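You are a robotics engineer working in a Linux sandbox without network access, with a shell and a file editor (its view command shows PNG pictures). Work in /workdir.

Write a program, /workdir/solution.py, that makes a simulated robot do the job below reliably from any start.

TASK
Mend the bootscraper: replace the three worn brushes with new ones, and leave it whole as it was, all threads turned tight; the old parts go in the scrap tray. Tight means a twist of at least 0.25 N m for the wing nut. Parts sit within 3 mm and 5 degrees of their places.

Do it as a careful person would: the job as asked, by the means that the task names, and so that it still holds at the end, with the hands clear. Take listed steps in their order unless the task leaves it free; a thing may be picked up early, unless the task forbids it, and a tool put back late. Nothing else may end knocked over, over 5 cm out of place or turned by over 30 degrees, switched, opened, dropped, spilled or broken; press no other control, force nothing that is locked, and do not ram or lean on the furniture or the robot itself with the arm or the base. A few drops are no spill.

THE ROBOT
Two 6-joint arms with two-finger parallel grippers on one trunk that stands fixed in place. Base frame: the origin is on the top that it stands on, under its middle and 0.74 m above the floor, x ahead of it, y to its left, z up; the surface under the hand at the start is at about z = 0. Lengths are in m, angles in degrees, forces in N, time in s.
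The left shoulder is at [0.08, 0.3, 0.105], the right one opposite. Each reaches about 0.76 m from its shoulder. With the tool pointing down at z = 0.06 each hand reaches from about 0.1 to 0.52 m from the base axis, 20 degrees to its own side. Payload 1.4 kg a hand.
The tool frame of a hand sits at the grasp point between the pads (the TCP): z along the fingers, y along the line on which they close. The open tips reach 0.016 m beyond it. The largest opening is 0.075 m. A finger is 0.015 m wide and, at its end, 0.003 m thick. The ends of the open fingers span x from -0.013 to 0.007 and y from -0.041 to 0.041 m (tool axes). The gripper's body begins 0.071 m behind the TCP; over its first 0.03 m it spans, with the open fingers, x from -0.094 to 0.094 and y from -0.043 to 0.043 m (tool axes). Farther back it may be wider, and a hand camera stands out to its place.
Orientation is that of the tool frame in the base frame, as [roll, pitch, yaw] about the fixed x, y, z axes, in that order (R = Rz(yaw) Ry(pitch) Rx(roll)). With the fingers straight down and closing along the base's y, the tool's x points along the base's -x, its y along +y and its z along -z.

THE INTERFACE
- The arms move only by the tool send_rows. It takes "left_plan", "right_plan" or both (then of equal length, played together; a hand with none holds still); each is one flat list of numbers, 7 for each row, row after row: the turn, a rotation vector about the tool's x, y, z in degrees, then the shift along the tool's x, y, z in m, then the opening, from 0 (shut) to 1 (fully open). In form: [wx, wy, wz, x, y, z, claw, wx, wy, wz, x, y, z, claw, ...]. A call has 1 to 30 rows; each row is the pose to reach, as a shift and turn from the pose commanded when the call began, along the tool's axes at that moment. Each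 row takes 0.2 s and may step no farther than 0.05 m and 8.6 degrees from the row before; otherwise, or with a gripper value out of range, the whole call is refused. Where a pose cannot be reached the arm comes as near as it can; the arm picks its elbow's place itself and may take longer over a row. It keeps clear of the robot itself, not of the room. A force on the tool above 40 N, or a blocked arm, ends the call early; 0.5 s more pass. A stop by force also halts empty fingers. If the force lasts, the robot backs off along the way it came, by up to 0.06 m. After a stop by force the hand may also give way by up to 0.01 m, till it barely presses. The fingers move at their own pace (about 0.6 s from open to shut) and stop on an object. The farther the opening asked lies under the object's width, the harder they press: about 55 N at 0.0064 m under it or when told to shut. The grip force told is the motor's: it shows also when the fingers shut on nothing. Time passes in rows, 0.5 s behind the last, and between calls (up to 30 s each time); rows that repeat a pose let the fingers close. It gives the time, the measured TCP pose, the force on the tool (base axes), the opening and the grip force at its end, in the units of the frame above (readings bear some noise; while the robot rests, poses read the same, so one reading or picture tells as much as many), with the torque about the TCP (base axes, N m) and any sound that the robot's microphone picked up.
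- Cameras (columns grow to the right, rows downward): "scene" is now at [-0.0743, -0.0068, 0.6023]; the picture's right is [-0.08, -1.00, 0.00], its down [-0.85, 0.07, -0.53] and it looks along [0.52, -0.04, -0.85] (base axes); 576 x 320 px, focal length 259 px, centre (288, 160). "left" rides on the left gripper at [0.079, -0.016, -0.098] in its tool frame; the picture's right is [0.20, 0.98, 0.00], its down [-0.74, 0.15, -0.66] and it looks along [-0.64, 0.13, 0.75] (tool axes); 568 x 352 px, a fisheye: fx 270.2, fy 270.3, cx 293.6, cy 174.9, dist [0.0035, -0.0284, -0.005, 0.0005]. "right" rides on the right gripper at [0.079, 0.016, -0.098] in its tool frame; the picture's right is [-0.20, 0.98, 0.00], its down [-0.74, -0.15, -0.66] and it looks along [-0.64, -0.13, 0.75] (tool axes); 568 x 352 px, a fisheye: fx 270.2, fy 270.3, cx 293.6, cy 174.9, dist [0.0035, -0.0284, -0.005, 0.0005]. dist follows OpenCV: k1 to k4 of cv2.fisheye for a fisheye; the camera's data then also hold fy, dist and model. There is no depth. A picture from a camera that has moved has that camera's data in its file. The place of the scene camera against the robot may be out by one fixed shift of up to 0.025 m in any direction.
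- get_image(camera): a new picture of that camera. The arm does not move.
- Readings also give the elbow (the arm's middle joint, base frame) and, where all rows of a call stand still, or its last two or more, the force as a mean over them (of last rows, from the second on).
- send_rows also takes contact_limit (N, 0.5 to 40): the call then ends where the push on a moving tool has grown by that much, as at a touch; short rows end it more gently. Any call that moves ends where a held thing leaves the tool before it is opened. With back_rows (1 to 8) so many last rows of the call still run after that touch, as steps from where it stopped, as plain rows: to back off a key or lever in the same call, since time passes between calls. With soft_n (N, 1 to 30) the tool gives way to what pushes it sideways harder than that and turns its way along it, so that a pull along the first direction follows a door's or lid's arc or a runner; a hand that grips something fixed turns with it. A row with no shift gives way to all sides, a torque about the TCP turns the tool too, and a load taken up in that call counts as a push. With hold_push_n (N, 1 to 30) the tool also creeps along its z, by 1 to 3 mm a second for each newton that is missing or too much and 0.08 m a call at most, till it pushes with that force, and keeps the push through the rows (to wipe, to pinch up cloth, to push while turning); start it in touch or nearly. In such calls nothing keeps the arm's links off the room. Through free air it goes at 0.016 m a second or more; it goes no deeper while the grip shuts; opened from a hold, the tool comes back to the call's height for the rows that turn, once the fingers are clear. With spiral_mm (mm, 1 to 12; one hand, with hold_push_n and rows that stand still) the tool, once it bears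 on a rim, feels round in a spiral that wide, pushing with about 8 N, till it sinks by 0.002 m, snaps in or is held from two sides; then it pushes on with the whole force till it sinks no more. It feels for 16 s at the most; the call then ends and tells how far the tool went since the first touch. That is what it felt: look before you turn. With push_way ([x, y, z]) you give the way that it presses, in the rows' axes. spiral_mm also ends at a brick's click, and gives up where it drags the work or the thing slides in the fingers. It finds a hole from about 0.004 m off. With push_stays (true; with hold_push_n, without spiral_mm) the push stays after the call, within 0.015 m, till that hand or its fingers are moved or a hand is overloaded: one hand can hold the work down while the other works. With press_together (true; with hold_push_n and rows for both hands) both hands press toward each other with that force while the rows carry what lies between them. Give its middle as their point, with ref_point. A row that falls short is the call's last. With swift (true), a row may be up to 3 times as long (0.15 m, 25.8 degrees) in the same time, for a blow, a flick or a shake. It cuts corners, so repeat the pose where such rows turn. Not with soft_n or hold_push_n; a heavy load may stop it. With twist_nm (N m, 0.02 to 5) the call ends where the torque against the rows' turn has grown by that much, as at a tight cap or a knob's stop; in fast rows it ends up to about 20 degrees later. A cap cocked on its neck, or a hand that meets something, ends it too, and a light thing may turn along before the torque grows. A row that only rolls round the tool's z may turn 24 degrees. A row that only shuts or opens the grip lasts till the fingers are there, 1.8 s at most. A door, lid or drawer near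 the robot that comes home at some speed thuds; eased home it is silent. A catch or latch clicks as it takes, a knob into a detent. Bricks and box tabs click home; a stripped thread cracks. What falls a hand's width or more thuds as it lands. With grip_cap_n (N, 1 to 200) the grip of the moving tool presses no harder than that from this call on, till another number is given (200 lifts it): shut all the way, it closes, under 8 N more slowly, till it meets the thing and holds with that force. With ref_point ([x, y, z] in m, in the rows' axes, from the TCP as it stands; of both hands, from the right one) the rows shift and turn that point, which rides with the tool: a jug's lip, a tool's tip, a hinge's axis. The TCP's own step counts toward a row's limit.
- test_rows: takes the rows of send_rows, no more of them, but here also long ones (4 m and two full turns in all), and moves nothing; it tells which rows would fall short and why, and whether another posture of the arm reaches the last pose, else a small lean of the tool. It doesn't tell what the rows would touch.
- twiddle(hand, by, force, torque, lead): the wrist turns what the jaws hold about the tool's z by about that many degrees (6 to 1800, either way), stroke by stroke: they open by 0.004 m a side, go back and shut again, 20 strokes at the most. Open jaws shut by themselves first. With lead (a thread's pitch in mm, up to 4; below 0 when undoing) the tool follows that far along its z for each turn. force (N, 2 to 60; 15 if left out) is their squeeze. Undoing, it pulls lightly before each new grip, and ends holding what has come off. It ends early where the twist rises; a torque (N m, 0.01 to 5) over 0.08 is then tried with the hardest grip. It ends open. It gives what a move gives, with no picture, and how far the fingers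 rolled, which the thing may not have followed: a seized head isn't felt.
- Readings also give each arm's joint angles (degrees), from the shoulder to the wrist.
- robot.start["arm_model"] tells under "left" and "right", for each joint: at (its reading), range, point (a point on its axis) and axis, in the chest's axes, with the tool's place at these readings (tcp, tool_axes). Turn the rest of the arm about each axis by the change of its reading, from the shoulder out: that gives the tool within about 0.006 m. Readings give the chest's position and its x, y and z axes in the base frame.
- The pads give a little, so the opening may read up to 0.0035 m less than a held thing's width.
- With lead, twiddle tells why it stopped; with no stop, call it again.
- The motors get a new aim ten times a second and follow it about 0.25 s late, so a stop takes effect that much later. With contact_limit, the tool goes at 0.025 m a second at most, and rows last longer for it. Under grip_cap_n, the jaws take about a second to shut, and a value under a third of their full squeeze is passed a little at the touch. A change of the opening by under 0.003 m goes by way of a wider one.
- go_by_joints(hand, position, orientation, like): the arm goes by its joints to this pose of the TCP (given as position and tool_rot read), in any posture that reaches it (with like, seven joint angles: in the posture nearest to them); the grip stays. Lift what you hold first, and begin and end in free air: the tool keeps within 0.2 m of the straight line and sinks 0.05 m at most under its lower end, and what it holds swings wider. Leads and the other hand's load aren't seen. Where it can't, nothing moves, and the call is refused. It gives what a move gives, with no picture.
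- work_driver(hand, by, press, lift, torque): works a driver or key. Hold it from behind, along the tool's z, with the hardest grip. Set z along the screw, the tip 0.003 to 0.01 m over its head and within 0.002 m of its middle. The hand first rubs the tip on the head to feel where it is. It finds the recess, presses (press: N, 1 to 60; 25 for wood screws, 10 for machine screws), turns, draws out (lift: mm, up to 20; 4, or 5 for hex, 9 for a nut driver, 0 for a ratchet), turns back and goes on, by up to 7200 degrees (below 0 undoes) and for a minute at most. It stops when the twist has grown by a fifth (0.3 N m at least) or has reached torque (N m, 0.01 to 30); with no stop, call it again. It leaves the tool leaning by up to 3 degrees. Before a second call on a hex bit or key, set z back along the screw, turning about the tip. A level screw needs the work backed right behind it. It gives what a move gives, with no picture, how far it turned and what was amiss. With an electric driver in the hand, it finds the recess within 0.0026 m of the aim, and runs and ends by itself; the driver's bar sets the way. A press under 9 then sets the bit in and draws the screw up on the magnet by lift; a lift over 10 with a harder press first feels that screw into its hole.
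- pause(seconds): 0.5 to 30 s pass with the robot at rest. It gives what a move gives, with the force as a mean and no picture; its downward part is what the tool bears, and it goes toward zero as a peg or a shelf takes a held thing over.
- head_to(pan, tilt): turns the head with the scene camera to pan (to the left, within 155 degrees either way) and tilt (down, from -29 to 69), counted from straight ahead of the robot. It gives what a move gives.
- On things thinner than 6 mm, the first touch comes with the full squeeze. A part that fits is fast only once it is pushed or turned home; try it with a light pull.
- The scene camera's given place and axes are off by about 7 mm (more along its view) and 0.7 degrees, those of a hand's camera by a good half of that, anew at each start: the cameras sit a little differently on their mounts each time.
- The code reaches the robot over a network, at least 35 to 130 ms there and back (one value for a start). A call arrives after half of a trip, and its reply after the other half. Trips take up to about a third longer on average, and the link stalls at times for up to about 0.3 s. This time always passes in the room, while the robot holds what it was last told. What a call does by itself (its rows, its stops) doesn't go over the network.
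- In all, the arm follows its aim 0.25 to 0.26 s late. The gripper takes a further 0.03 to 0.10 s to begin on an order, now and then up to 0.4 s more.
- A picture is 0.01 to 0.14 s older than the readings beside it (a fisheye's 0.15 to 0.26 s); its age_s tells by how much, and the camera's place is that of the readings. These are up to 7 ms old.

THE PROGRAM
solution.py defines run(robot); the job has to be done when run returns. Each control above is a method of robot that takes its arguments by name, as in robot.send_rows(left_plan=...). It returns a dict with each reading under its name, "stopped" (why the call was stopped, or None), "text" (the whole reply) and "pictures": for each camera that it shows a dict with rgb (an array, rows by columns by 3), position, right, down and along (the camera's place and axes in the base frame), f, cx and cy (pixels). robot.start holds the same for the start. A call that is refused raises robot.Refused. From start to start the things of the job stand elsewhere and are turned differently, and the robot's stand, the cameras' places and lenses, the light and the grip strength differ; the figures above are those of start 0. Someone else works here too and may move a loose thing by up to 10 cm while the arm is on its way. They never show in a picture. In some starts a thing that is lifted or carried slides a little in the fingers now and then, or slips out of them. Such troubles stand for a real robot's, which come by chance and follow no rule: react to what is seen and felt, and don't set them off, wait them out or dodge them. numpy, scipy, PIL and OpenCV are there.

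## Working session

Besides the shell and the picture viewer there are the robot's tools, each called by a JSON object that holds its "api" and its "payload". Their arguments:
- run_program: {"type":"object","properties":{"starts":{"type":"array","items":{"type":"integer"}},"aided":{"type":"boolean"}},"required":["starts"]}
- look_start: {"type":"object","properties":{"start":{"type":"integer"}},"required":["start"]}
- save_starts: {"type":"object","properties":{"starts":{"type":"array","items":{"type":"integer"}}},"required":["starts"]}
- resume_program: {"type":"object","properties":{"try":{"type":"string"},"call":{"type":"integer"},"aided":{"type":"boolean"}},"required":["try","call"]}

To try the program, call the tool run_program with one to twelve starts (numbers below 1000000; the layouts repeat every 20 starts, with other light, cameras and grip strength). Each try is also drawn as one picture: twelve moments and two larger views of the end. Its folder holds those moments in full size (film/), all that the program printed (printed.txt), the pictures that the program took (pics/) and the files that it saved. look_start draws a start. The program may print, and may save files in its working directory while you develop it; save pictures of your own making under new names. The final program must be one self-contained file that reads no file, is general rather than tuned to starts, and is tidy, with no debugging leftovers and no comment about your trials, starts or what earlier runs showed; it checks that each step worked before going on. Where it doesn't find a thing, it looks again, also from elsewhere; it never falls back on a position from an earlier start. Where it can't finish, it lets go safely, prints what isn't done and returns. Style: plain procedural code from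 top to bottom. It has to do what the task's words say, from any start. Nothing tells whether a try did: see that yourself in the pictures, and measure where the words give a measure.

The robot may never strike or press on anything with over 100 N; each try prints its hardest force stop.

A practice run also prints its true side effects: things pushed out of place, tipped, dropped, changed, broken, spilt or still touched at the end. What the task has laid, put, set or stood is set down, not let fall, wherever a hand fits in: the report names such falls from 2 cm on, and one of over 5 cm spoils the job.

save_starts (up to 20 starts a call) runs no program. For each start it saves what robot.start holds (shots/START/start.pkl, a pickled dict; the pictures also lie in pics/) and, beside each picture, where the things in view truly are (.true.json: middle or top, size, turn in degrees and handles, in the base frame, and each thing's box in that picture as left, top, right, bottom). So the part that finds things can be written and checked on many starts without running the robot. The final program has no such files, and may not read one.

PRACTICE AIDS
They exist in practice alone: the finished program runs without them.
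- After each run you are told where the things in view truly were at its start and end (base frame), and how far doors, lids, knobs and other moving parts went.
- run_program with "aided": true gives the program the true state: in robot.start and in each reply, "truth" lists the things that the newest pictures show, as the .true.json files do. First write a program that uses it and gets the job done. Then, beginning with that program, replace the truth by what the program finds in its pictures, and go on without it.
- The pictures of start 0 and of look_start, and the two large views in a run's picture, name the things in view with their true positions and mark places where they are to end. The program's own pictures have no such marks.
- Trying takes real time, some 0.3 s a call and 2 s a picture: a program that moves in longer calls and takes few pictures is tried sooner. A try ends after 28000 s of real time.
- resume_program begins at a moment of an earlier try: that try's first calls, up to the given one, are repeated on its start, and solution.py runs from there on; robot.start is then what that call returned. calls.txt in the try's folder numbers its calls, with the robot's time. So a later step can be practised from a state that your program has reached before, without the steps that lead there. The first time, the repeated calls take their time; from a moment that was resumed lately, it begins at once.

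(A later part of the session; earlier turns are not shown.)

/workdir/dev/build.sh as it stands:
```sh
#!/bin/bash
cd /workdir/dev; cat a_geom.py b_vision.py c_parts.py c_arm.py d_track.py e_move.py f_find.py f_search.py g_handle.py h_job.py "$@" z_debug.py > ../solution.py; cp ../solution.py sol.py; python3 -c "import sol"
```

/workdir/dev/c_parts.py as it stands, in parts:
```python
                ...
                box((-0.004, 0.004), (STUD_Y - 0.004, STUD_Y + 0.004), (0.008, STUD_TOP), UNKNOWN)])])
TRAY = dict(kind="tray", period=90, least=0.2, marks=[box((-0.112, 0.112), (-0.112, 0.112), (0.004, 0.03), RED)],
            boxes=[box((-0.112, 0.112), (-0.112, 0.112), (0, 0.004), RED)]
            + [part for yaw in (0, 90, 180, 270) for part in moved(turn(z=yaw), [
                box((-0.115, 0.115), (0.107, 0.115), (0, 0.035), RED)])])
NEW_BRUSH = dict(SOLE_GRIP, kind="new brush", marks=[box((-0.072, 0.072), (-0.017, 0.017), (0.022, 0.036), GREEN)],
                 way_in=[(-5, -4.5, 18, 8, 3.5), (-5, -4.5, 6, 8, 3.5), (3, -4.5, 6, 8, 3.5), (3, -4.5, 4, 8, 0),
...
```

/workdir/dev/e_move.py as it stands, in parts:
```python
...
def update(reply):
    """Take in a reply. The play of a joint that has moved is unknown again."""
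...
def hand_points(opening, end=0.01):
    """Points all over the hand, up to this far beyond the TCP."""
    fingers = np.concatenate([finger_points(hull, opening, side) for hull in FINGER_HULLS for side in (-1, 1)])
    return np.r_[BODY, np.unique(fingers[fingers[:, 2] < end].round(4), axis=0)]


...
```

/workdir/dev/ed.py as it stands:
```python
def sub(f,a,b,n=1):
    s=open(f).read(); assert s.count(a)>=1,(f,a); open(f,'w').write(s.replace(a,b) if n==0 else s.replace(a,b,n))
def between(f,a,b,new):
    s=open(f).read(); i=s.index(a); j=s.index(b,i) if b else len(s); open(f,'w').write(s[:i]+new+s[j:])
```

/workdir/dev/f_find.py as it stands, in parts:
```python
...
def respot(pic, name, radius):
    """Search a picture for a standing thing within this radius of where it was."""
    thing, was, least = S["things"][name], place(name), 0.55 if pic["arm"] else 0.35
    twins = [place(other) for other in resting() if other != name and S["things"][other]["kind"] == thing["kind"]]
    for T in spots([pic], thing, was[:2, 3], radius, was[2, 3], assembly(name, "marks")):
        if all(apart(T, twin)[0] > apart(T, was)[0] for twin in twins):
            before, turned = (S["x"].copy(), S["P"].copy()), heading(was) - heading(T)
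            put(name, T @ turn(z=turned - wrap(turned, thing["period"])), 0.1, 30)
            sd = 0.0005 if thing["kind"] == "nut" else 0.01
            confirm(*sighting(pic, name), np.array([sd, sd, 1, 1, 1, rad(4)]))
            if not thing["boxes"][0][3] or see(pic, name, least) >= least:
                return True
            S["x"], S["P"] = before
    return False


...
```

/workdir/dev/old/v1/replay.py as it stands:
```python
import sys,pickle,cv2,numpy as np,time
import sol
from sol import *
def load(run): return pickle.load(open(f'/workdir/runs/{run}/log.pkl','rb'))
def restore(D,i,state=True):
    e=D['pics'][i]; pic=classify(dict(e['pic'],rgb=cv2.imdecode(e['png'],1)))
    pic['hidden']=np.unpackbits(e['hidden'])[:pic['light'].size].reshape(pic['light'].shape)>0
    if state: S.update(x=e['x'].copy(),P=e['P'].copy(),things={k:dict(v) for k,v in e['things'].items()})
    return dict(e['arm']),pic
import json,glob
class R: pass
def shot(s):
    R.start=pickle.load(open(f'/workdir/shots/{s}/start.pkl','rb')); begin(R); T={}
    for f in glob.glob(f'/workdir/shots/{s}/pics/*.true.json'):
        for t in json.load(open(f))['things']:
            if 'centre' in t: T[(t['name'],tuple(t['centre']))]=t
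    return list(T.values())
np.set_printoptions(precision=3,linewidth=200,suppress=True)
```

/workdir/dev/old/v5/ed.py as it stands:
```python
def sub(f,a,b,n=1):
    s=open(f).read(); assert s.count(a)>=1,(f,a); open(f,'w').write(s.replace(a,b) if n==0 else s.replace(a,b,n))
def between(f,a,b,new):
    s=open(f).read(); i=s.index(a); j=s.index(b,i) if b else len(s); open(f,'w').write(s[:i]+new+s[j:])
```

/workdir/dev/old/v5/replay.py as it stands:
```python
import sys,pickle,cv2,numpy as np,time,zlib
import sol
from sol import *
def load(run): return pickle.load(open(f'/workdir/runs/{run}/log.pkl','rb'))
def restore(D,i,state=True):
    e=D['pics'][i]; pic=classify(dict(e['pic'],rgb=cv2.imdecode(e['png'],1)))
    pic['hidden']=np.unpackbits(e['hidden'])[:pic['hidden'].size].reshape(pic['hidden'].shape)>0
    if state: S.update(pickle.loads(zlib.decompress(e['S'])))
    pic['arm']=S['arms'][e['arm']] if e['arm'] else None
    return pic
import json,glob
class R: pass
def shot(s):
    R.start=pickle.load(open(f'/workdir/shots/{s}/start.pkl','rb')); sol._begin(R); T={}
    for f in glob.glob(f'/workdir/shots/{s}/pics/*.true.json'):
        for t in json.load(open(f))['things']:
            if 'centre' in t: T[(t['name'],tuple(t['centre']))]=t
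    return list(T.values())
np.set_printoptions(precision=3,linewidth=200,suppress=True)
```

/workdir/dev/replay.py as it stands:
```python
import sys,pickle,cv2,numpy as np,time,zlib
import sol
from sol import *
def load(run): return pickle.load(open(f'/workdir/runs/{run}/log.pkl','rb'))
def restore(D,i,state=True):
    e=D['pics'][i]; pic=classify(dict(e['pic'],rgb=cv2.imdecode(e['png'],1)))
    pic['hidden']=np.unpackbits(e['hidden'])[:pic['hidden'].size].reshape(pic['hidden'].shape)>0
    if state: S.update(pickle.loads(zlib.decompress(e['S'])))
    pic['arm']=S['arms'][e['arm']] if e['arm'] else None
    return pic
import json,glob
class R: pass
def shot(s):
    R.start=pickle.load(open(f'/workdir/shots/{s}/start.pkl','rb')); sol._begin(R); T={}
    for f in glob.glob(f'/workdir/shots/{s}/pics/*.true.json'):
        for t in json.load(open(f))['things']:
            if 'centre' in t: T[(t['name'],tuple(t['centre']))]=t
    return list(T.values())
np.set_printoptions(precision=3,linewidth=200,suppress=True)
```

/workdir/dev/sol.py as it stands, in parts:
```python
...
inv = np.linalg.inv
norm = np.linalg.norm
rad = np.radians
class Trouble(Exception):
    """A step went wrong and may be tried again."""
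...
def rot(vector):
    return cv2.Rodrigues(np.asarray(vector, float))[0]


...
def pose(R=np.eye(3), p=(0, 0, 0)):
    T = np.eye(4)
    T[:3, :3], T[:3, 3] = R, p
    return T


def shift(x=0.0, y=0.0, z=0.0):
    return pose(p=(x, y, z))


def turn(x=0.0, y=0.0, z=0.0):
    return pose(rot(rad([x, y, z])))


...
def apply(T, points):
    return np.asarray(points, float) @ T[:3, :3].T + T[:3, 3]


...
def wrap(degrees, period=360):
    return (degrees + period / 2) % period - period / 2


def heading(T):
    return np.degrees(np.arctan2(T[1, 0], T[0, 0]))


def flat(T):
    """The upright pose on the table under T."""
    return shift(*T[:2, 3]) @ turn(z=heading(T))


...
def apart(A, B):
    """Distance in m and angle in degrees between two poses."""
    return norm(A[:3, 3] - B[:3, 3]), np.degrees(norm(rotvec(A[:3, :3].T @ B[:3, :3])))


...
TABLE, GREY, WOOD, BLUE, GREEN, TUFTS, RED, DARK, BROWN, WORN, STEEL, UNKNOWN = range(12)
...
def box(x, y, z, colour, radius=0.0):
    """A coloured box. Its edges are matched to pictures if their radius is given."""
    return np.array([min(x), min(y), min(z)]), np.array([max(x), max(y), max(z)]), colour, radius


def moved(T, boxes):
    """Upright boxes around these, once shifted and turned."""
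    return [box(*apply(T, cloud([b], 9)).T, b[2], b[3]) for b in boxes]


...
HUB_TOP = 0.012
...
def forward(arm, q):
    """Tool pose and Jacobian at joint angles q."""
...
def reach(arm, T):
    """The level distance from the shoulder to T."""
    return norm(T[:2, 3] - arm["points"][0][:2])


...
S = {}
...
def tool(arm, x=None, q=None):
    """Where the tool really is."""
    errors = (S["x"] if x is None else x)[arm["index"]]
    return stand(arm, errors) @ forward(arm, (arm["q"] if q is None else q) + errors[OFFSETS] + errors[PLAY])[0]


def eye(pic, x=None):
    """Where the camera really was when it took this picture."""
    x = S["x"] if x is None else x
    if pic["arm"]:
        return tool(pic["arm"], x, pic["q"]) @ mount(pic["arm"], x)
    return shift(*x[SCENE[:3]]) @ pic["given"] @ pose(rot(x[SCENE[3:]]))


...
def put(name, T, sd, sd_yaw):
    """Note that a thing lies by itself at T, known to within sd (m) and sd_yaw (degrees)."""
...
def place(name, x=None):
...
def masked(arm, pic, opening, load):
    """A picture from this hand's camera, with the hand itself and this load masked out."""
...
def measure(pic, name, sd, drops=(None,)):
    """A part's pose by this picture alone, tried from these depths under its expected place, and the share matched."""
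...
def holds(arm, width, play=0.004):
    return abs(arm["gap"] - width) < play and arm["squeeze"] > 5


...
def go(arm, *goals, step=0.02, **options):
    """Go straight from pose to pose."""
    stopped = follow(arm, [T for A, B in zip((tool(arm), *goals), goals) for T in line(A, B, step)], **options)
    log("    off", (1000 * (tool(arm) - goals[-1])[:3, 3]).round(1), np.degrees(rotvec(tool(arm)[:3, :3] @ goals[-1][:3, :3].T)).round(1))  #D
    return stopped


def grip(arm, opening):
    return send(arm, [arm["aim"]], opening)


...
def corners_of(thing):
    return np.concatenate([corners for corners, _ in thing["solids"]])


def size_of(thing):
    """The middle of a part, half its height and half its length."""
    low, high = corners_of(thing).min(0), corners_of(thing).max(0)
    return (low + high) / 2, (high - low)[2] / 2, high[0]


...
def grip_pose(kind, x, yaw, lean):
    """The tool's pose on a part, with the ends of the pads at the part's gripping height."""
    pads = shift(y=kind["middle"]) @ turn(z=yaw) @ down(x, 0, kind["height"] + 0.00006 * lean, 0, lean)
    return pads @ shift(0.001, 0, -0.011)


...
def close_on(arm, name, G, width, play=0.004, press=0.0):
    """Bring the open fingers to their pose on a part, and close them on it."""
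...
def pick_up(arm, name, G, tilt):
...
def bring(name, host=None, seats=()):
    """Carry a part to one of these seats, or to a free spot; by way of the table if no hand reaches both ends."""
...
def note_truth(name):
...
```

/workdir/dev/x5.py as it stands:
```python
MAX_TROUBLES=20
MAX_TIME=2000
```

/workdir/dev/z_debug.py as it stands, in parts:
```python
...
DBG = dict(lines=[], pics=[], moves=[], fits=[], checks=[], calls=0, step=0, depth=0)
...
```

```bash
cd /workdir/runs; ls; ls 013*; grep -n -E "GRIP|STAND|FOUND|TROUBLE" 013*/log.txt | cut -c1-170 | head -40
```

```text
002_start2
003_start2
003_start4
003_start5
004_start5
005_start0
005_start5
006_start0
006_start2
006_start5
007_start0
007_start17
007_start2
007_start3
007_start5
008_start0
008_start13
008_start15
008_start17
008_start2
008_start3
008_start4
008_start5
009_start12
009_start2
009_start4
009_start9
010_start0
010_start12
010_start4
010_start5
011_start20
011_start23
011_start24
011_start29
011_start32
011_start33
011_start35
011_start37
012_start40
012_start42
013_start40
calls.txt
film
film.png
log.pkl
log.txt
pics
printed.txt
solution.py
43:  FOUND right wing nut rating 0.70 host None askew True tilt 112
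47:GRIP askew right wing nut right tool tilt 42 on part 70 opening 0.075 rise 8 0
54:TROUBLE the fingers did not close on the right wing nut
77:  FOUND right wing nut rating 0.63 host None askew True tilt 113
81:GRIP askew right wing nut right tool tilt 11 on part 105 opening 0.054 rise 8 0
88:TROUBLE the fingers did not close on the right wing nut
111:  FOUND right wing nut rating 0.46 host None askew True tilt 81
115:GRIP askew right wing nut right tool tilt 21 on part 90 opening 0.075 rise 8 0
121:TROUBLE the fingers did not get down beside the right wing nut
144:  FOUND right wing nut rating 0.45 host None askew True tilt 90
148:GRIP askew right wing nut right tool tilt 17 on part 90 opening 0.075 rise 3 0
154:TROUBLE the fingers did not get down beside the right wing nut
177:  FOUND right wing nut rating 0.44 host None askew True tilt 91
181:GRIP askew right wing nut right tool tilt 19 on part 90 opening 0.075 rise 4 0
187:TROUBLE the fingers did not get down beside the right wing nut
210:  FOUND right wing nut rating 0.49 host None askew True tilt 88
214:GRIP askew right wing nut right tool tilt 21 on part 90 opening 0.075 rise 5 0
220:TROUBLE the fingers did not get down beside the right wing nut
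489:  FOUND right wing nut rating 0.48 host None askew True tilt 88
495:GRIP askew right wing nut right tool tilt 8 on part 90 opening 0.075 rise 2 0
504:STAND UP right wing nut roll 65 tool tilt 29 [  73. -533.   19.]
534:  FOUND right wing nut rating 0.60 host None askew True tilt 91
538:GRIP askew right wing nut right tool tilt 17 on part 90 opening 0.075 rise 5 0
547:STAND UP right wing nut roll 45 tool tilt 45 [  79. -536.   21.]
550:TROUBLE the right wing nut slipped out of the fingers
592:  FOUND right wing nut rating 0.62 host None askew True tilt 89
596:GRIP askew right wing nut right tool tilt 14 on part 90 opening 0.075 rise 6 0
605:STAND UP right wing nut roll -40 tool tilt 50 [ 139. -536.   21.]
654:  FOUND right wing nut rating 0.61 host None askew True tilt 89
658:GRIP askew right wing nut right tool tilt 14 on part 90 opening 0.075 rise 5 0
667:STAND UP right wing nut roll -40 tool tilt 50 [ 138. -516.   21.]
716:  FOUND right wing nut rating 0.51 host None askew True tilt 123
720:GRIP askew right wing nut right tool tilt 23 on part 100 opening 0.054 rise 8 0
729:STAND UP right wing nut roll -55 tool tilt 45 [ 119. -541.   25.]
759:  FOUND right wing nut rating 0.56 host None askew True tilt 91
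763:GRIP askew right wing nut right tool tilt 3 on part 90 opening 0.075 rise 2 0
772:STAND UP right wing nut roll -60 tool tilt 33 [  74. -535.   19.]
802:  FOUND right wing nut rating 0.55 host None askew True tilt 89
806:GRIP askew right wing nut right tool tilt 5 on part 90 opening 0.075 rise 2 0
815:STAND UP right wing nut roll 55 tool tilt 38 [  76. -535.   20.]
```

```bash
cd /workdir/runs; sed -n '43,56p;81,90p;115,122p;495,512p' 013*/log.txt | cut -c1-260; ls 013*/film | head -20; ls 013*/pics | head -8; cd ../dev; python3 view.py 013_start40 3 0.8 3 4 5 6 7 8 raw
```

```text
  FOUND right wing nut rating 0.70 host None askew True tilt 112
      TRUE right wing nut [ 219. -430.    8.] -63.0 122 est-true [-0.7  4.  -2.1] -2.3 base [0.385, -0.108] -90.0 est-true [4.4 0.9]
  TEST [ 209. -431.   59.] every row is in reach
 travel cost 1.82 top 100 lack 0 rows 28
GRIP askew right wing nut right tool tilt 42 on part 70 opening 0.075 rise 8 0
 travel cost 1.82 top 100 lack 0 rows 28
t251 c160 r [ 182.7 -441.    45.7] yaw -156.6 z [33.4 17.8] lag [ 0.2 -0.1 -0.4  0.   0.4 -0.4] F [-0.8 -2.5  1.3] Mz 0.07 gap 74.6 0.0   
      TRUE right wing nut [ 219. -430.    8.] -63.0 122 est-true [-0.7  4.  -2.1] -2.3 base [0.385, -0.108] -90.0 est-true [4.4 0.9]
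t252 c161 r [ 199.9 -432.2   22.1] yaw -157.0 z [33.1 17.4] lag [-2.2 -1.1 -1.8  3.4  1.7 -2.6] F [0.  0.9 0.6] Mz 0.0 gap 74.5 0.1  stopped in row 3 (right hand): the force on the tool passed its limit at 40 N (the readings are from after the stop); the comma
    off [-8.7 -1.5  3.1] [-0.2  1.   0.4]
t253 c162 r [ 199.9 -432.4   22.2] yaw -157.0 z [33.1 17.4] lag [-0.1 -0.  -0.  -0.2  0.3 -0. ] F [ 0.3 -0.9  1.3] Mz 0.0 gap 0.0 34.8   
TROUBLE the fingers did not close on the right wing nut
t254 c163 r [ 199.9 -432.3   22.2] yaw -157.0 z [33.1 17.4] lag [-0.1 -0.1  0.  -0.2  0.3 -0. ] F [-0.6 -1.1 -0.4] Mz 0.0 gap 51.6 0.0   
t256 c164 r [ 200.2 -433.2   81.6] yaw -156.9 z [33.1 17.4] lag [-0.4  0.8  0.5 -0.9  0.7 -0.4] F [-0.4 -0.4 -1.6] Mz 0.02 gap 51.6 0.1   
GRIP askew right wing nut right tool tilt 11 on part 105 opening 0.054 rise 8 0
 travel cost 2.15 top 100 lack 0 rows 28
t280 c179 r [ 203.3 -424.8   58.7] yaw -154.5 z [10.  -2.3] lag [ 0.2 -0.5 -0.5  0.7  0.3 -0.1] F [0.6 0.7 0.6] Mz 0.05 gap 53.6 0.1   
      TRUE right wing nut [ 219. -430.    8.] -63.0 122 est-true [-1.   4.7 -2. ] -2.7 base [0.385, -0.108] -90.0 est-true [4.4 0.6]
t281 c180 r [ 210.6 -423.4   17.6] yaw -154.7 z [ 9.8 -1.4] lag [-0.3 -0.2 -0.5  0.7  0.3 -0.4] F [-2.7  0.1  4.7] Mz 0.05 gap 53.6 0.0   
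    off [-1.8  3.6 -3. ] [0.9 0.6 0.1]
t282 c181 r [ 212.9 -424.1   18.6] yaw -154.7 z [10.6 -1.6] lag [-0.3 -0.3 -0.4  0.3 -0.3 -0.3] F [-0.6 -0.9  2.9] Mz -0.01 gap 9.4 55.0   
TROUBLE the fingers did not close on the right wing nut
t283 c182 r [ 213.9 -426.8   18.5] yaw -154.7 z [10.7 -2.1] lag [-0.3 -0.2 -0.5 -0.4 -0.1 -0.3] F [ 0.1 -0.7  2.5] Mz 0.03 gap 52.1 0.0   
t285 c183 r [ 213.3 -427.2   79.1] yaw -154.8 z [10.6 -2.2] lag [-0.5  0.6  0.4 -0.1 -0.1 -0.5] F [-0.3 -0.5 -2.3] Mz 0.02 gap 52.1 0.1   
GRIP askew right wing nut right tool tilt 21 on part 90 opening 0.075 rise 8 0
 travel cost 0.64 top 100 lack 0 rows 12
t306 c198 r [ 243.5 -432.9   60.2] yaw -41.5 z [-20.    4.9] lag [ 0.1 -0.6 -0.2 -0.1 -0.  -0.1] F [-1.6  1.2  1. ] Mz 0.03 gap 75.0 0.1   
      TRUE right wing nut [ 230. -435.    8.] -40.0 90 est-true [-0.7  5.7  0.1] -1.6 base [0.385, -0.108] -90.0 est-true [4.5 0.5]
t307 c199 r [ 239.  -432.6   41.1] yaw -41.3 z [-17.7   4.3] lag [ 0.2 -2.7 -3.4  3.2 -1.4 -0.1] F [ 5.1 -3.1 17.2] Mz -0.14 gap 74.7 0.1   
    off [ 7.5 -3.2 17. ] [-0.3 -2.4 -0.1]
TROUBLE the fingers did not get down beside the right wing nut
t308 c200 r [ 239.1 -432.5   41.1] yaw -41.3 z [-17.7   4.4] lag [ 0.2 -2.6 -3.4  3.3 -1.4 -0.1] F [ 4.7 -4.  18.9] Mz -0.18 gap 74.7 0.1   
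GRIP askew right wing nut right tool tilt 8 on part 90 opening 0.075 rise 2 0
 travel cost 0.26 top 124 lack 0 rows 4
t608 c426 r [ 230.8 -433.1   57.2] yaw -45.0 z [-6.7  4. ] lag [-0.2 -0.7 -0.2 -0.  -0.4 -0.2] F [0.5 0.2 0.6] Mz 0.01 gap 75.0 0.1   
      TRUE right wing nut [ 230. -435.    8.] -40.0 90 est-true [-1.5  5.9 -0.8] -5.5 base [0.385, -0.108] -90.0 est-true [4.5 0.1]
t609 c427 r [ 229.4 -430.3   25.4] yaw -45.0 z [-6.6  4. ] lag [-0.5 -1.1 -2.   2.2 -0.5 -0.5] F [ 0.  -3.3 12. ] Mz -0.12 gap 74.7 0.2   
    off [ 0.8 -1.6  6.8] [-0.  -0.1 -0. ]
t610 c428 r [ 226.6 -425.7   16.4] yaw -44.7 z [-7.2  4.4] lag [-0.1 -0.5 -0.1  0.5 -0.5 -0.5] F [-1.1  1.2  1.3] Mz 0.02 gap 15.5 54.6   
  TEST [  73. -533.   59.] every row is in reach
 travel cost 0.76 top 54 lack 0 rows 10
STAND UP right wing nut roll 65 tool tilt 29 [  73. -533.   19.]
 travel cost 0.75 top 50 lack 0 rows 10
t614 c430 r [  73.5 -532.2   46.8] yaw -83.8 z [-23.6 -14.1] lag [ 0.6 -0.5  1.   0.1 -0.5 -0.2] F [-1.2  1.  -1.2] Mz 0.08 gap 15.3 55.6   
t616 c431 r [  73.7 -529.5   17.6] yaw -83.9 z [-23.1 -13.2] lag [ 0.4 -0.7 -1.   1.3  0.4  0.3] F [1.5 0.3 7.2] Mz -0.02 gap 15.3 54.9   
    off [ 0.8  3.5 -0.9] [ 1.1 -0.3  0.1]
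      TRUE right wing nut [  68. -543.   15.] -100.0 67 est-true [ 2.8  6.6 -3.9] 10.1
t616 c432 r [  73.8 -529.6   17.7] yaw -83.9 z [-23.1 -13.3] lag [ 0.4 -0.6 -0.6  0.4  0.4  0.3] F [0.7 1.8 3.6] Mz 0.0 gap 15.3 54.7   
    off [ 0.  -0.1  0.1] [-0. -0. -0.]
t617 c433 r [  69.8 -529.1   20.1] yaw -83.3 z [-24.2 -13.3] lag [ 0.3 -0.8 -0.6  0.8  1.5 -0.2] F [-0.7  1.1  3.2] Mz 0.0 gap 27.2 0.0   
00_0s.png
01_39s.png
02_76s.png
03_126s.png
04_178s.png
05_240s.png
06_335s.png
07_447s.png
08_586s.png
09_724s.png
10_850s.png
11_990s.png
161_right.json
161_right.png
165_right.json
165_right.png
170_right.json
170_right.png
174_right.json
174_right.png
```

View /workdir/pics/m.png

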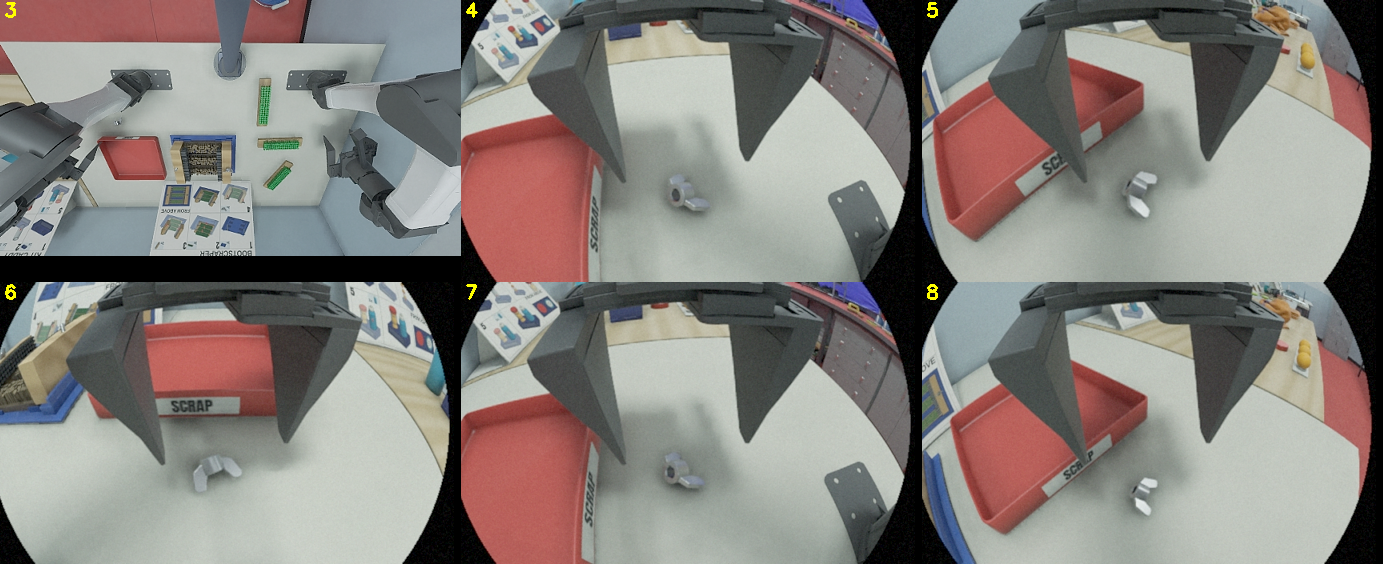

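```bash
cd /workdir/dev; python3 - <<'E'
from replay import *
D=load('013_start40'); restore(D,2); arm=S['arms']['right']
print(arm['range'].T, arm['axes'], arm['points'], arm['at'])
for m in D['moves']:
    if 250<m['t']<253:
        q=m['q']; print('t',m['t'],'q',q,'aim',m['qs'],m['stop'])
        E=arm['chest']
        for ax,p,an in zip(arm['axes'],arm['points'],rad(q-arm['at'])):
            print('   ',(1000*apply(E,p)).round()); E=E@pose(rot(ax*an),p-rot(ax*an)@p)
        J=forward(arm,q)[1]; print(np.linalg.svd(J)[1])
E
python3 -c "
import cv2,numpy as np
a=[cv2.imread('/workdir/runs/013_start40/film/'+f) for f in ('05_240s.png','09_724s.png')];print(a[0].shape);cv2.imwrite('/workdir/pics/m.png',np.hstack(a))"; grep -n "^16[01]" ../runs/013_start40/calls.txt | cut -c1-400
```

```text
[[-148.  -88.    2.  -88.    2. -118.]
 [ 173.  118.  175.   88.  178.  118.]] [[ 0.     0.     1.   ]
 [-0.009  1.     0.   ]
 [-0.009  1.     0.   ]
 [-0.009  1.     0.   ]
 [-1.    -0.009  0.03 ]
 [-0.03   0.009 -1.   ]] [[ 0.06  -0.3   -0.041]
 [ 0.08  -0.3    0.   ]
 [ 0.197 -0.299  0.237]
 [ 0.449 -0.297  0.253]
 [ 0.486 -0.296  0.178]
 [ 0.445 -0.296  0.144]] [ 0.5  26.29 73.74 81.67 89.49  1.08]
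t 250.8 q [-93.061   4.542 135.834  61.252  54.216  61.582] aim [-93.269   4.69  136.2    61.231  53.782  62.006] None
    [  60. -300.   64.]
    [  59. -320.  105.]
    [  58. -341.  368.]
    [  47. -543.  218.]
    [  47. -552.  134.]
    [  70. -506.  122.]
[1.879 1.3   0.968 0.193 0.179 0.121]
t 252.1 q [-88.437   5.33  141.223  51.681  52.853  67.389] aim [-86.22    6.419 143.064  48.321  51.172  69.965] stopped in row 3 (right hand): the force on the tool passed its limit at 40 N (the readings are from after the stop); the commanded pose is now the measured one
    [  60. -300.   64.]
    [  61. -320.  105.]
    [  61. -344.  368.]
    [  66. -530.  196.]
    [  67. -544.  114.]
    [  87. -497.   99.]
[1.889 1.286 0.978 0.198 0.165 0.113]
(400, 640, 3)
160:160 250.8 s send_rows
161:161 252.1 s send_rows
```

View /workdir/pics/m.png

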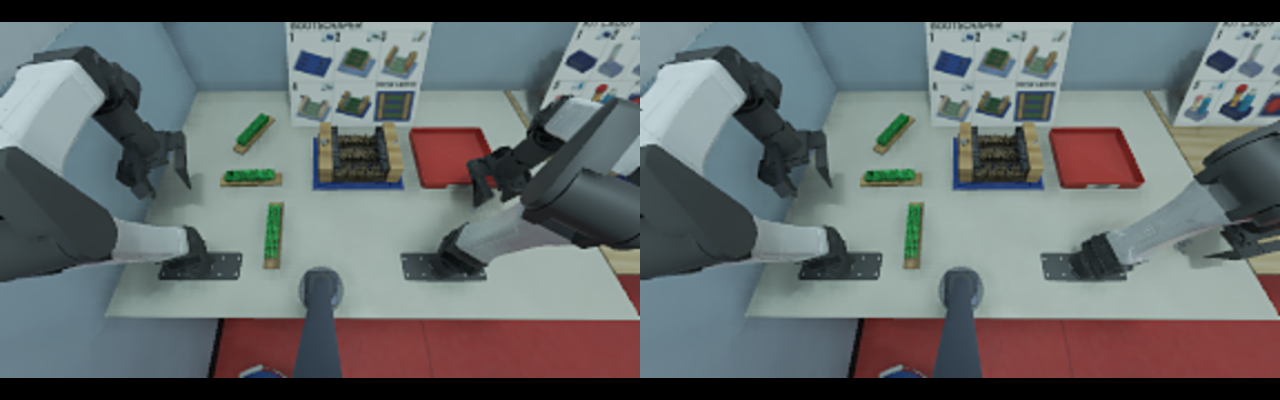

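```bash
cd /workdir/dev; python3 - <<'E'
from replay import *
D=load('013_start40'); restore(D,9); arm=S['arms']['right']
print(place('tray')[:3,3], heading(place('tray')))
seen=set()
for m in D['moves']:
    for t in m['truth'] or []:
        if 'tray' in t['name'] and str(t['centre']) not in seen: seen.add(str(t['centre'])); print(m['t'],t)
for m in D['moves']:
    if m['F'][2]>10 or m['stop']:
        T=m['tool']; print('t',m['t'],'q',m['q'],'lag',m['q']-m['qs'],'F',m['F'],'M',m['M'],(1000*T[:3,3]).round())
        P=apply(T,hand_points(.075,.02)); print('   tips',(1000*apply(T,[(0,.0375,.016),(0,-.0375,.016)])).round().tolist())
E
```

```text
[ 0.425 -0.429  0.   ] -1.3286484940883123
211.4 {'name': 'scrap tray', 'centre': [0.395, -0.407, 0.018], 'size': [0.23, 0.22, 0.035], 'yaw': -90.0, 'tilt': 0, 'foot_top_z': [0.0, 0.035]}
380.3 {'name': 'scrap tray', 'centre': [0.395, -0.406, 0.018], 'size': [0.23, 0.22, 0.035], 'yaw': -90.0, 'tilt': 0, 'foot_top_z': [0.0, 0.035]}
t 252.1 q [-88.437   5.33  141.223  51.681  52.853  67.389] lag [-2.217 -1.089 -1.842  3.36   1.681 -2.576] F [0.  0.9 0.6] M [-0.19  0.17  0.  ] [ 200. -432.   22.]
   tips [[225.0, -461.0, 8.0], [193.0, -393.0, 12.0]]
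t 306.8 q [-35.835  18.826 107.465  70.42   94.663  11.355] lag [ 0.233 -2.689 -3.391  3.242 -1.411 -0.106] F [ 5.1 -3.1 17.2] M [ 0.16 -0.74 -0.14] [ 239. -433.   41.]
   tips [[257.0, -402.0, 21.0], [211.0, -460.0, 31.0]]
t 307.5 q [-35.835  18.868 107.43   70.451  94.641  11.355] lag [ 0.233 -2.647 -3.427  3.273 -1.433 -0.106] F [ 4.7 -4.  18.9] M [ 0.18 -0.79 -0.18] [ 239. -433.   41.]
   tips [[257.0, -402.0, 21.0], [211.0, -460.0, 31.0]]
t 329.4 q [-39.466  18.201 110.027  67.024  88.239   1.233] lag [ 0.044 -1.85  -2.858  2.871 -0.298 -0.611] F [ 3.7 -6.3 14. ] M [ 0.27 -0.59 -0.2 ] [ 236. -434.   31.]
   tips [[254.0, -400.0, 16.0], [211.0, -462.0, 15.0]]
t 330.1 q [-39.489  18.17  110.069  67.013  88.239   1.233] lag [ 0.021 -1.881 -2.816  2.861 -0.298 -0.611] F [ 2.7 -4.2 13.9] M [ 0.19 -0.66 -0.13] [ 236. -434.   31.]
   tips [[254.0, -400.0, 16.0], [211.0, -462.0, 15.0]]
t 353.2 q [-40.119  19.917 108.046  68.952  88.409   2.684] lag [-0.582 -1.914 -3.235  3.269 -0.001 -0.544] F [ 3.1 -7.4 16.3] M [ 0.29 -0.67 -0.23] [ 236. -436.   33.]
   tips [[255.0, -403.0, 18.0], [210.0, -463.0, 17.0]]
t 353.9 q [-40.119  19.84  108.129  68.946  88.409   2.701] lag [-0.582 -1.992 -3.152  3.263 -0.001 -0.527] F [ 2.5 -6.4 15.4] M [ 0.25 -0.69 -0.22] [ 236. -436.   33.]
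   tips [[254.0, -403.0, 18.0], [210.0, -463.0, 17.0]]
t 378.2 q [-41.535  20.939 106.688  70.773  87.588   8.019] lag [-0.437 -2.258 -3.262  3.516 -0.838 -0.588] F [ 4.3 -6.3 14.6] M [ 0.18 -0.59 -0.25] [ 236. -435.   35.]
   tips [[258.0, -404.0, 20.0], [207.0, -459.0, 20.0]]
t 378.9 q [-41.535  20.913 106.725  70.761  87.58    8.019] lag [-0.437 -2.285 -3.224  3.504 -0.846 -0.588] F [ 2.8 -6.5 17. ] M [ 0.15 -0.7  -0.21] [ 236. -435.   35.]
   tips [[258.0, -404.0, 20.0], [206.0, -459.0, 20.0]]
t 609.4 q [-40.872   9.359 119.053  58.374  89.425  10.055] lag [-0.53  -1.108 -1.989  2.217 -0.499 -0.544] F [ 0.  -3.3 12. ] M [ 0.16 -0.56 -0.12] [ 229. -430.   25.]
   tips [[254.0, -403.0, 8.0], [201.0, -456.0, 11.0]]
t 644.8 q [-75.108   7.869 115.726  59.581 115.969  28.366] lag [ -9.04  -15.574  10.204 -14.882 -12.923 -11.274] F [ 0.7 -2.6 -1.5] M [ 0.    0.07 -0.05] [  68. -532.   48.]
   tips [[94.0, -538.0, 17.0], [28.0, -529.0, 51.0]]
```

```bash
cd /workdir/dev; grep -n -m12 -E "spots|see |fit " ../runs/012_start40/log.txt | cut -c1-200; python3 - <<'E'
from replay import *
import glob,os
for r in sorted(glob.glob('/workdir/runs/01[12]*')):
    D=load(os.path.basename(r)); tr=[t for m in D['moves'] for t in m['truth'] or [] if 'tray' in t['name']][0]; b=[t for m in D['moves'] for t in m['truth'] or [] if 'boots' in t['name']][0]
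    out=[]
    for c in D['checks'][1:9:2]:
        S.update(pickle.loads(zlib.decompress(c[2]))); out.append(((1000*(place('tray')[:2,3]-tr['centre'][:2])).round().tolist(),(1000*(place('base')[:2,3]-b['centre'][:2])).round().tolist()))
    print(r[-11:],out)
E
```

```text
1:   fit 1.00 surprise 0.0 [ 0. -0.  0.] [-0. -0.  0.]
2:   fit 1.00 surprise 0.0 [0. 0. 0.] [-0.  0.  0.]
14:   fit 0.93 surprise 0.9 [-2.7 -1.8 -0.6] [0. 0. 0.]
24:   fit 0.84 surprise 4.2 [ 4.6 -3.1 -4.5] [-0.   0.   0.1]
28:  spots [('0.44', array([ 406., -112.,    0.]), 2), ('0.20', array([-264.,  -31.,    0.]), 6), ('0.20', array([-268.,    9.,    0.]), 6), ('0.20', array([-268.,   82.,    0.]), -6)]
29:  spots [('0.54', array([ 429., -427.,    0.]), -1), ('0.43', array([-161., -148.,    0.]), -1), ('0.39', array([-161.,  104.,    0.]), -1), ('0.33', array([-161., -207.,    0.]), -1), ('0.33', arr
30:  spots [('0.89', array([537., 230.,   0.]), -30), ('0.88', array([339., 212.,   0.]), -86), ('0.88', array([164., 126.,   0.]), 2)]
31:  spots [('0.26', array([ 406., -115.,    0.]), 2)]
32:   fit 1.00 surprise 0.0 [0. 0. 0.] [-0.  0. -0.]
33:  see base
34:   fit 0.99 surprise 4.9 [-14.1   4.1  23. ] [-0.3 -0.2 -2.4]
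35:  spots [('0.55', array([ 429., -430.,    0.]), -1)]
011_start20 [([30.0, -8.0], [22.0, 0.0]), ([11.0, -7.0], [4.0, 1.0]), ([10.0, -8.0], [3.0, 0.0]), ([10.0, -8.0], [3.0, 0.0])]
011_start23 [([6.0, -18.0], [-9.0, -12.0]), ([13.0, -7.0], [-2.0, -0.0]), ([14.0, -7.0], [1.0, 1.0])]
011_start24 [([20.0, 10.0], [10.0, 14.0]), ([15.0, -5.0], [6.0, -1.0]), ([11.0, -5.0], [-1.0, -1.0]), ([11.0, -5.0], [-0.0, -0.0])]
011_start29 [([13.0, -3.0], [-13.0, 13.0]), ([25.0, -15.0], [1.0, 1.0]), ([25.0, -16.0], [-1.0, 1.0]), ([25.0, -16.0], [-0.0, -0.0])]
011_start32 [([18.0, -8.0], [3.0, 2.0]), ([16.0, -9.0], [1.0, 1.0]), ([15.0, -9.0], [-1.0, 1.0])]
011_start33 [([23.0, -13.0], [10.0, -5.0]), ([15.0, -8.0], [2.0, -0.0]), ([15.0, -7.0], [2.0, 0.0]), ([15.0, -7.0], [2.0, 1.0])]
011_start35 [([13.0, -5.0], [14.0, -5.0]), ([-1.0, -1.0], [1.0, -1.0]), ([-1.0, -1.0], [0.0, -0.0]), ([-1.0, -1.0], [0.0, -0.0])]
011_start37 [([5.0, 18.0], [-6.0, 20.0]), ([9.0, -0.0], [1.0, 1.0]), ([9.0, -1.0], [-1.0, 1.0]), ([9.0, -1.0], [-1.0, 1.0])]
012_start40 [([35.0, -20.0], [7.0, 2.0]), ([30.0, -21.0], [4.0, 1.0]), ([30.0, -22.0], [4.0, 0.0]), ([30.0, -22.0], [4.0, 0.0])]
012_start42 []
```

```bash
cd /workdir/dev; mkdir -p old/v6; cp [a-h]_*.py old/v6/; python3 - <<'E'
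from ed import *
between('c_parts.py','TRAY = dict','NEW_BRUSH = dict','''TRAY = dict(kind="tray", period=90, least=0.2, marks=[box((-0.112, 0.112), (-0.112, 0.112), (0.004, 0.03), RED)],
            boxes=[box((-0.112, 0.112), (-0.112, 0.112), (0, 0.004), RED)]
            + [part for yaw in (0, 90, 180, 270) for part in moved(turn(z=yaw), [
                box((-0.1125, 0.1125), (0.107, 0.1125), (0, 0.035), RED, 0.001)])])
''')
sub('f_find.py','''            sd = 0.0005 if thing["kind"] == "nut" else 0.01
''','''            if thing["kind"] == "tray":
                put(name, flat(measure(pic, name, np.r_[0.02, 0.02, 0.002, 0.003, 0.003, 0.05])[0]), 0.1, 30)
            sd = {"nut": 0.0005, "tray": 0.005}.get(thing["kind"], 0.01)
''')
E
./build.sh x5.py; cat > t_tray.py <<'E'
from replay import *
import glob,os
for r in sorted(glob.glob('/workdir/runs/01[12]*')):
    D=load(os.path.basename(r)); tr=[t for m in D['moves'] for t in m['truth'] or [] if 'tray' in t['name']][0]
    out=[]
    for i,e in enumerate(D['pics']):
        pic=restore(D,i)
        if 'tray' not in S['things']:
            if i!=4: continue
            S.update(pickle.loads(zlib.decompress(D['checks'][1][2]))) if len(D['checks'])>1 else None
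            if 'tray' not in S['things']: continue
        S['things']['tray'].update(TRAY)
        for t in S['things'].values(): t.setdefault('askew',False)
        if pic['arm']:
            ld=pic['arm']['load']
            if not(ld and ld['kind']=='worn brush' and norm((tool(pic['arm'])-place('tray'))[:2,3])<.2): continue
            pic=masked(pic['arm'],pic,pic['arm']['gap'],ld)
        else: pic['camera']=eye(pic)
        DBG['lines']=[]; b0=place('base')[:2,3]-(np.array(tr['centre'][:2])-(.01,-.3))
        ok=respot(pic,'tray',.05)
        out.append((i,ok,(1000*(place('tray')[:2,3]-tr['centre'][:2]-b0)).round().tolist(),round(wrap(heading(place('tray')),90)),[l.split()[2] for l in DBG['lines'] if 'measure' in l]))
    print(r[-11:],out)
E
python3 t_tray.py
```

```text
011_start20 [(4, True, [-2.0, 0.0], -1, ["['0.68']"]), (27, True, [-2.0, 2.0], 0, ["['0.82']"]), (30, True, [-7.0, 1.0], 0, ["['0.99']"]), (75, True, [-2.0, -1.0], -1, ["['0.70']"]), (79, True, [-3.0, -1.0], -1, ["['0.72']"]), (83, True, [-2.0, -1.0], -1, ["['0.72']"]), (87, True, [-3.0, -1.0], -1, ["['0.73']"]), (91, True, [-2.0, -1.0], -1, ["['0.73']"]), (95, True, [-2.0, -1.0], -1, ["['0.72']"]), (99, True, [-3.0, -1.0], -1, ["['0.71']"])]
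011_start23 [(4, True, [6.0, 1.0], 0, ["['0.74']"]), (23, True, [4.0, -0.0], 0, ["['0.75']"])]
011_start24 [(4, True, [3.0, 1.0], -1, ["['0.68']"]), (27, True, [4.0, -0.0], 0, ["['0.64']"])]
011_start29 [(4, True, [6.0, -1.0], 0, ["['0.67']"]), (27, True, [3.0, -1.0], 0, ["['0.92']"]), (28, True, [4.0, -1.0], 0, ["['0.85']"]), (31, True, [-5.0, -3.0], 1, ["['0.99']"])]
011_start32 [(4, True, [6.0, -1.0], 0, ["['0.67']"]), (23, True, [6.0, -1.0], 0, ["['0.67']"])]
011_start33 [(4, True, [4.0, 1.0], 0, ["['0.61']"]), (27, True, [4.0, 0.0], -1, ["['0.81']"])]
011_start35 [(4, True, [7.0, 1.0], 0, ["['0.61']"]), (27, True, [-4.0, 1.0], 0, ["['0.56']"])]
011_start37 [(4, True, [8.0, 2.0], 0, ["['0.61']"]), (28, True, [7.0, -4.0], 0, ["['0.83']"]), (31, True, [-4.0, -3.0], 1, ["['0.98']"]), (34, True, [-4.0, -3.0], 0, ["['0.99']"]), (35, True, [-3.0, -4.0], 1, ["['0.99']"]), (36, True, [8.0, 1.0], 1, ["['0.61']"]), (37, True, [-4.0, -3.0], 0, ["['0.99']"]), (38, True, [-3.0, -4.0], 1, ["['0.97']"]), (39, True, [8.0, 1.0], 1, ["['0.61']"]), (40, True, [-5.0, -4.0], 0, ["['1.00']"]), (88, True, [7.0, 1.0], 0, ["['0.63']"])]
012_start40 [(4, True, [4.0, -1.0], 0, ["['0.64']"]), (11, True, [2.0, -1.0], -1, ["['0.65']"]), (16, True, [2.0, -2.0], -1, ["['0.65']"]), (21, True, [2.0, -1.0], -1, ["['0.66']"]), (26, True, [2.0, -2.0], -1, ["['0.65']"]), (31, True, [2.0, -1.0], -1, ["['0.65']"]), (36, True, [2.0, -1.0], -1, ["['0.66']"]), (41, True, [2.0, -1.0], -1, ["['0.65']"])]
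012_start42 []
```

```bash
cd /workdir/dev; python3 - <<'E'
from ed import *
between('g_handle.py','def close_on(','def pick_up(','''def close_on(arm, name, G, width, play=0.004):
    """Bring the open fingers to their pose on a part, and close them on it."""
    note_truth(name)  #D
    if go(arm, place(name) @ G, step=0.015) or apart(tool(arm), place(name) @ G)[0] > 0.002 + play:
        raise Trouble("the fingers did not get down beside the %s" % name)
    grip(arm, 0)
    if not holds(arm, width - 0.001, play):
        raise Trouble("the fingers did not close on the %s" % name)


''')
between('g_handle.py','def other_grips(','def bring(','''def wing_grip(roll):
    """The tool's pose on a nut's wing tips, this far round from its top."""
    return shift(z=0.016) @ turn(x=roll) @ grip_pose(dict(middle=0, height=-0.005), 0, 90 * np.sign(roll), 0)


def other_grips(thing):
    """Poses of the tool on a part that lies any side up, and the width there; those nearest to its top come first."""
    for roll in 0, 90, -90, 180:
        y, z = apply(turn(x=-roll), corners_of(thing))[:, 1:].T
        y = y[z > z.max() - 0.015]
        face = dict(middle=(y.min() + y.max()) / 2, height=z.max() - 0.011)
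        if thing["kind"] == "nut" and abs(roll) == 90:
            face["middle"] = np.sign(face["middle"]) * HUB_TOP / 2
        for lean, x in ((lean, x) for lean in (0, 15, 30) for x in np.array([0, 0.3, -0.3]) * size_of(thing)[2]):
            for yaw in 0, 180:
                yield turn(x=roll) @ grip_pose(face, x, yaw, lean), np.ptp(y)


def pick_up_askew(name):
    """Take hold of a part that lies askew, wherever the hand finds room."""
    T = place(name)
    arms = sorted(S["arms"].values(), key=lambda arm: reach(arm, T))
    for G, width, tilt in ((*grip, tilt) for tilt in (0, 15, -15) for grip in other_grips(S["things"][name])):
        pass


''')
E
python3 - <<'E'
import sys; sys.path.insert(0,'/workdir/dev')
from sol import *
np.set_printoptions(precision=3,suppress=True)
for roll in (55,-55):
  for yaw in (90,-90):
    G=shift(z=0.016) @ turn(x=roll) @ grip_pose(dict(middle=0, height=-0.005), 0, yaw, 0)
    lie=shift(z=.0083)@turn(x=-90*np.sign(roll))
    T=lie@G; print(roll,yaw,'tool z',T[:3,2],'cam side x',T[:3,0],'pivot in tool',apply(inv(G),(0,0,.016)), 'low',apply(T,hand_points(.075,.02))[:,2].min())
E
```

```text
55 90 tool z [ 0.    -0.574 -0.819] cam side x [-0.    -0.819  0.574] pivot in tool [-0.001  0.     0.006] low -0.003906555497347242
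55 -90 tool z [ 0.    -0.574 -0.819] cam side x [-0.     0.819 -0.574] pivot in tool [-0.001  0.     0.006] low -0.005053708370049334
-55 90 tool z [ 0.     0.574 -0.819] cam side x [-0.    -0.819 -0.574] pivot in tool [-0.001  0.     0.006] low -0.005053708370049334
-55 -90 tool z [ 0.     0.574 -0.819] cam side x [-0.     0.819  0.574] pivot in tool [-0.001  0.     0.006] low -0.003906555497347242
```

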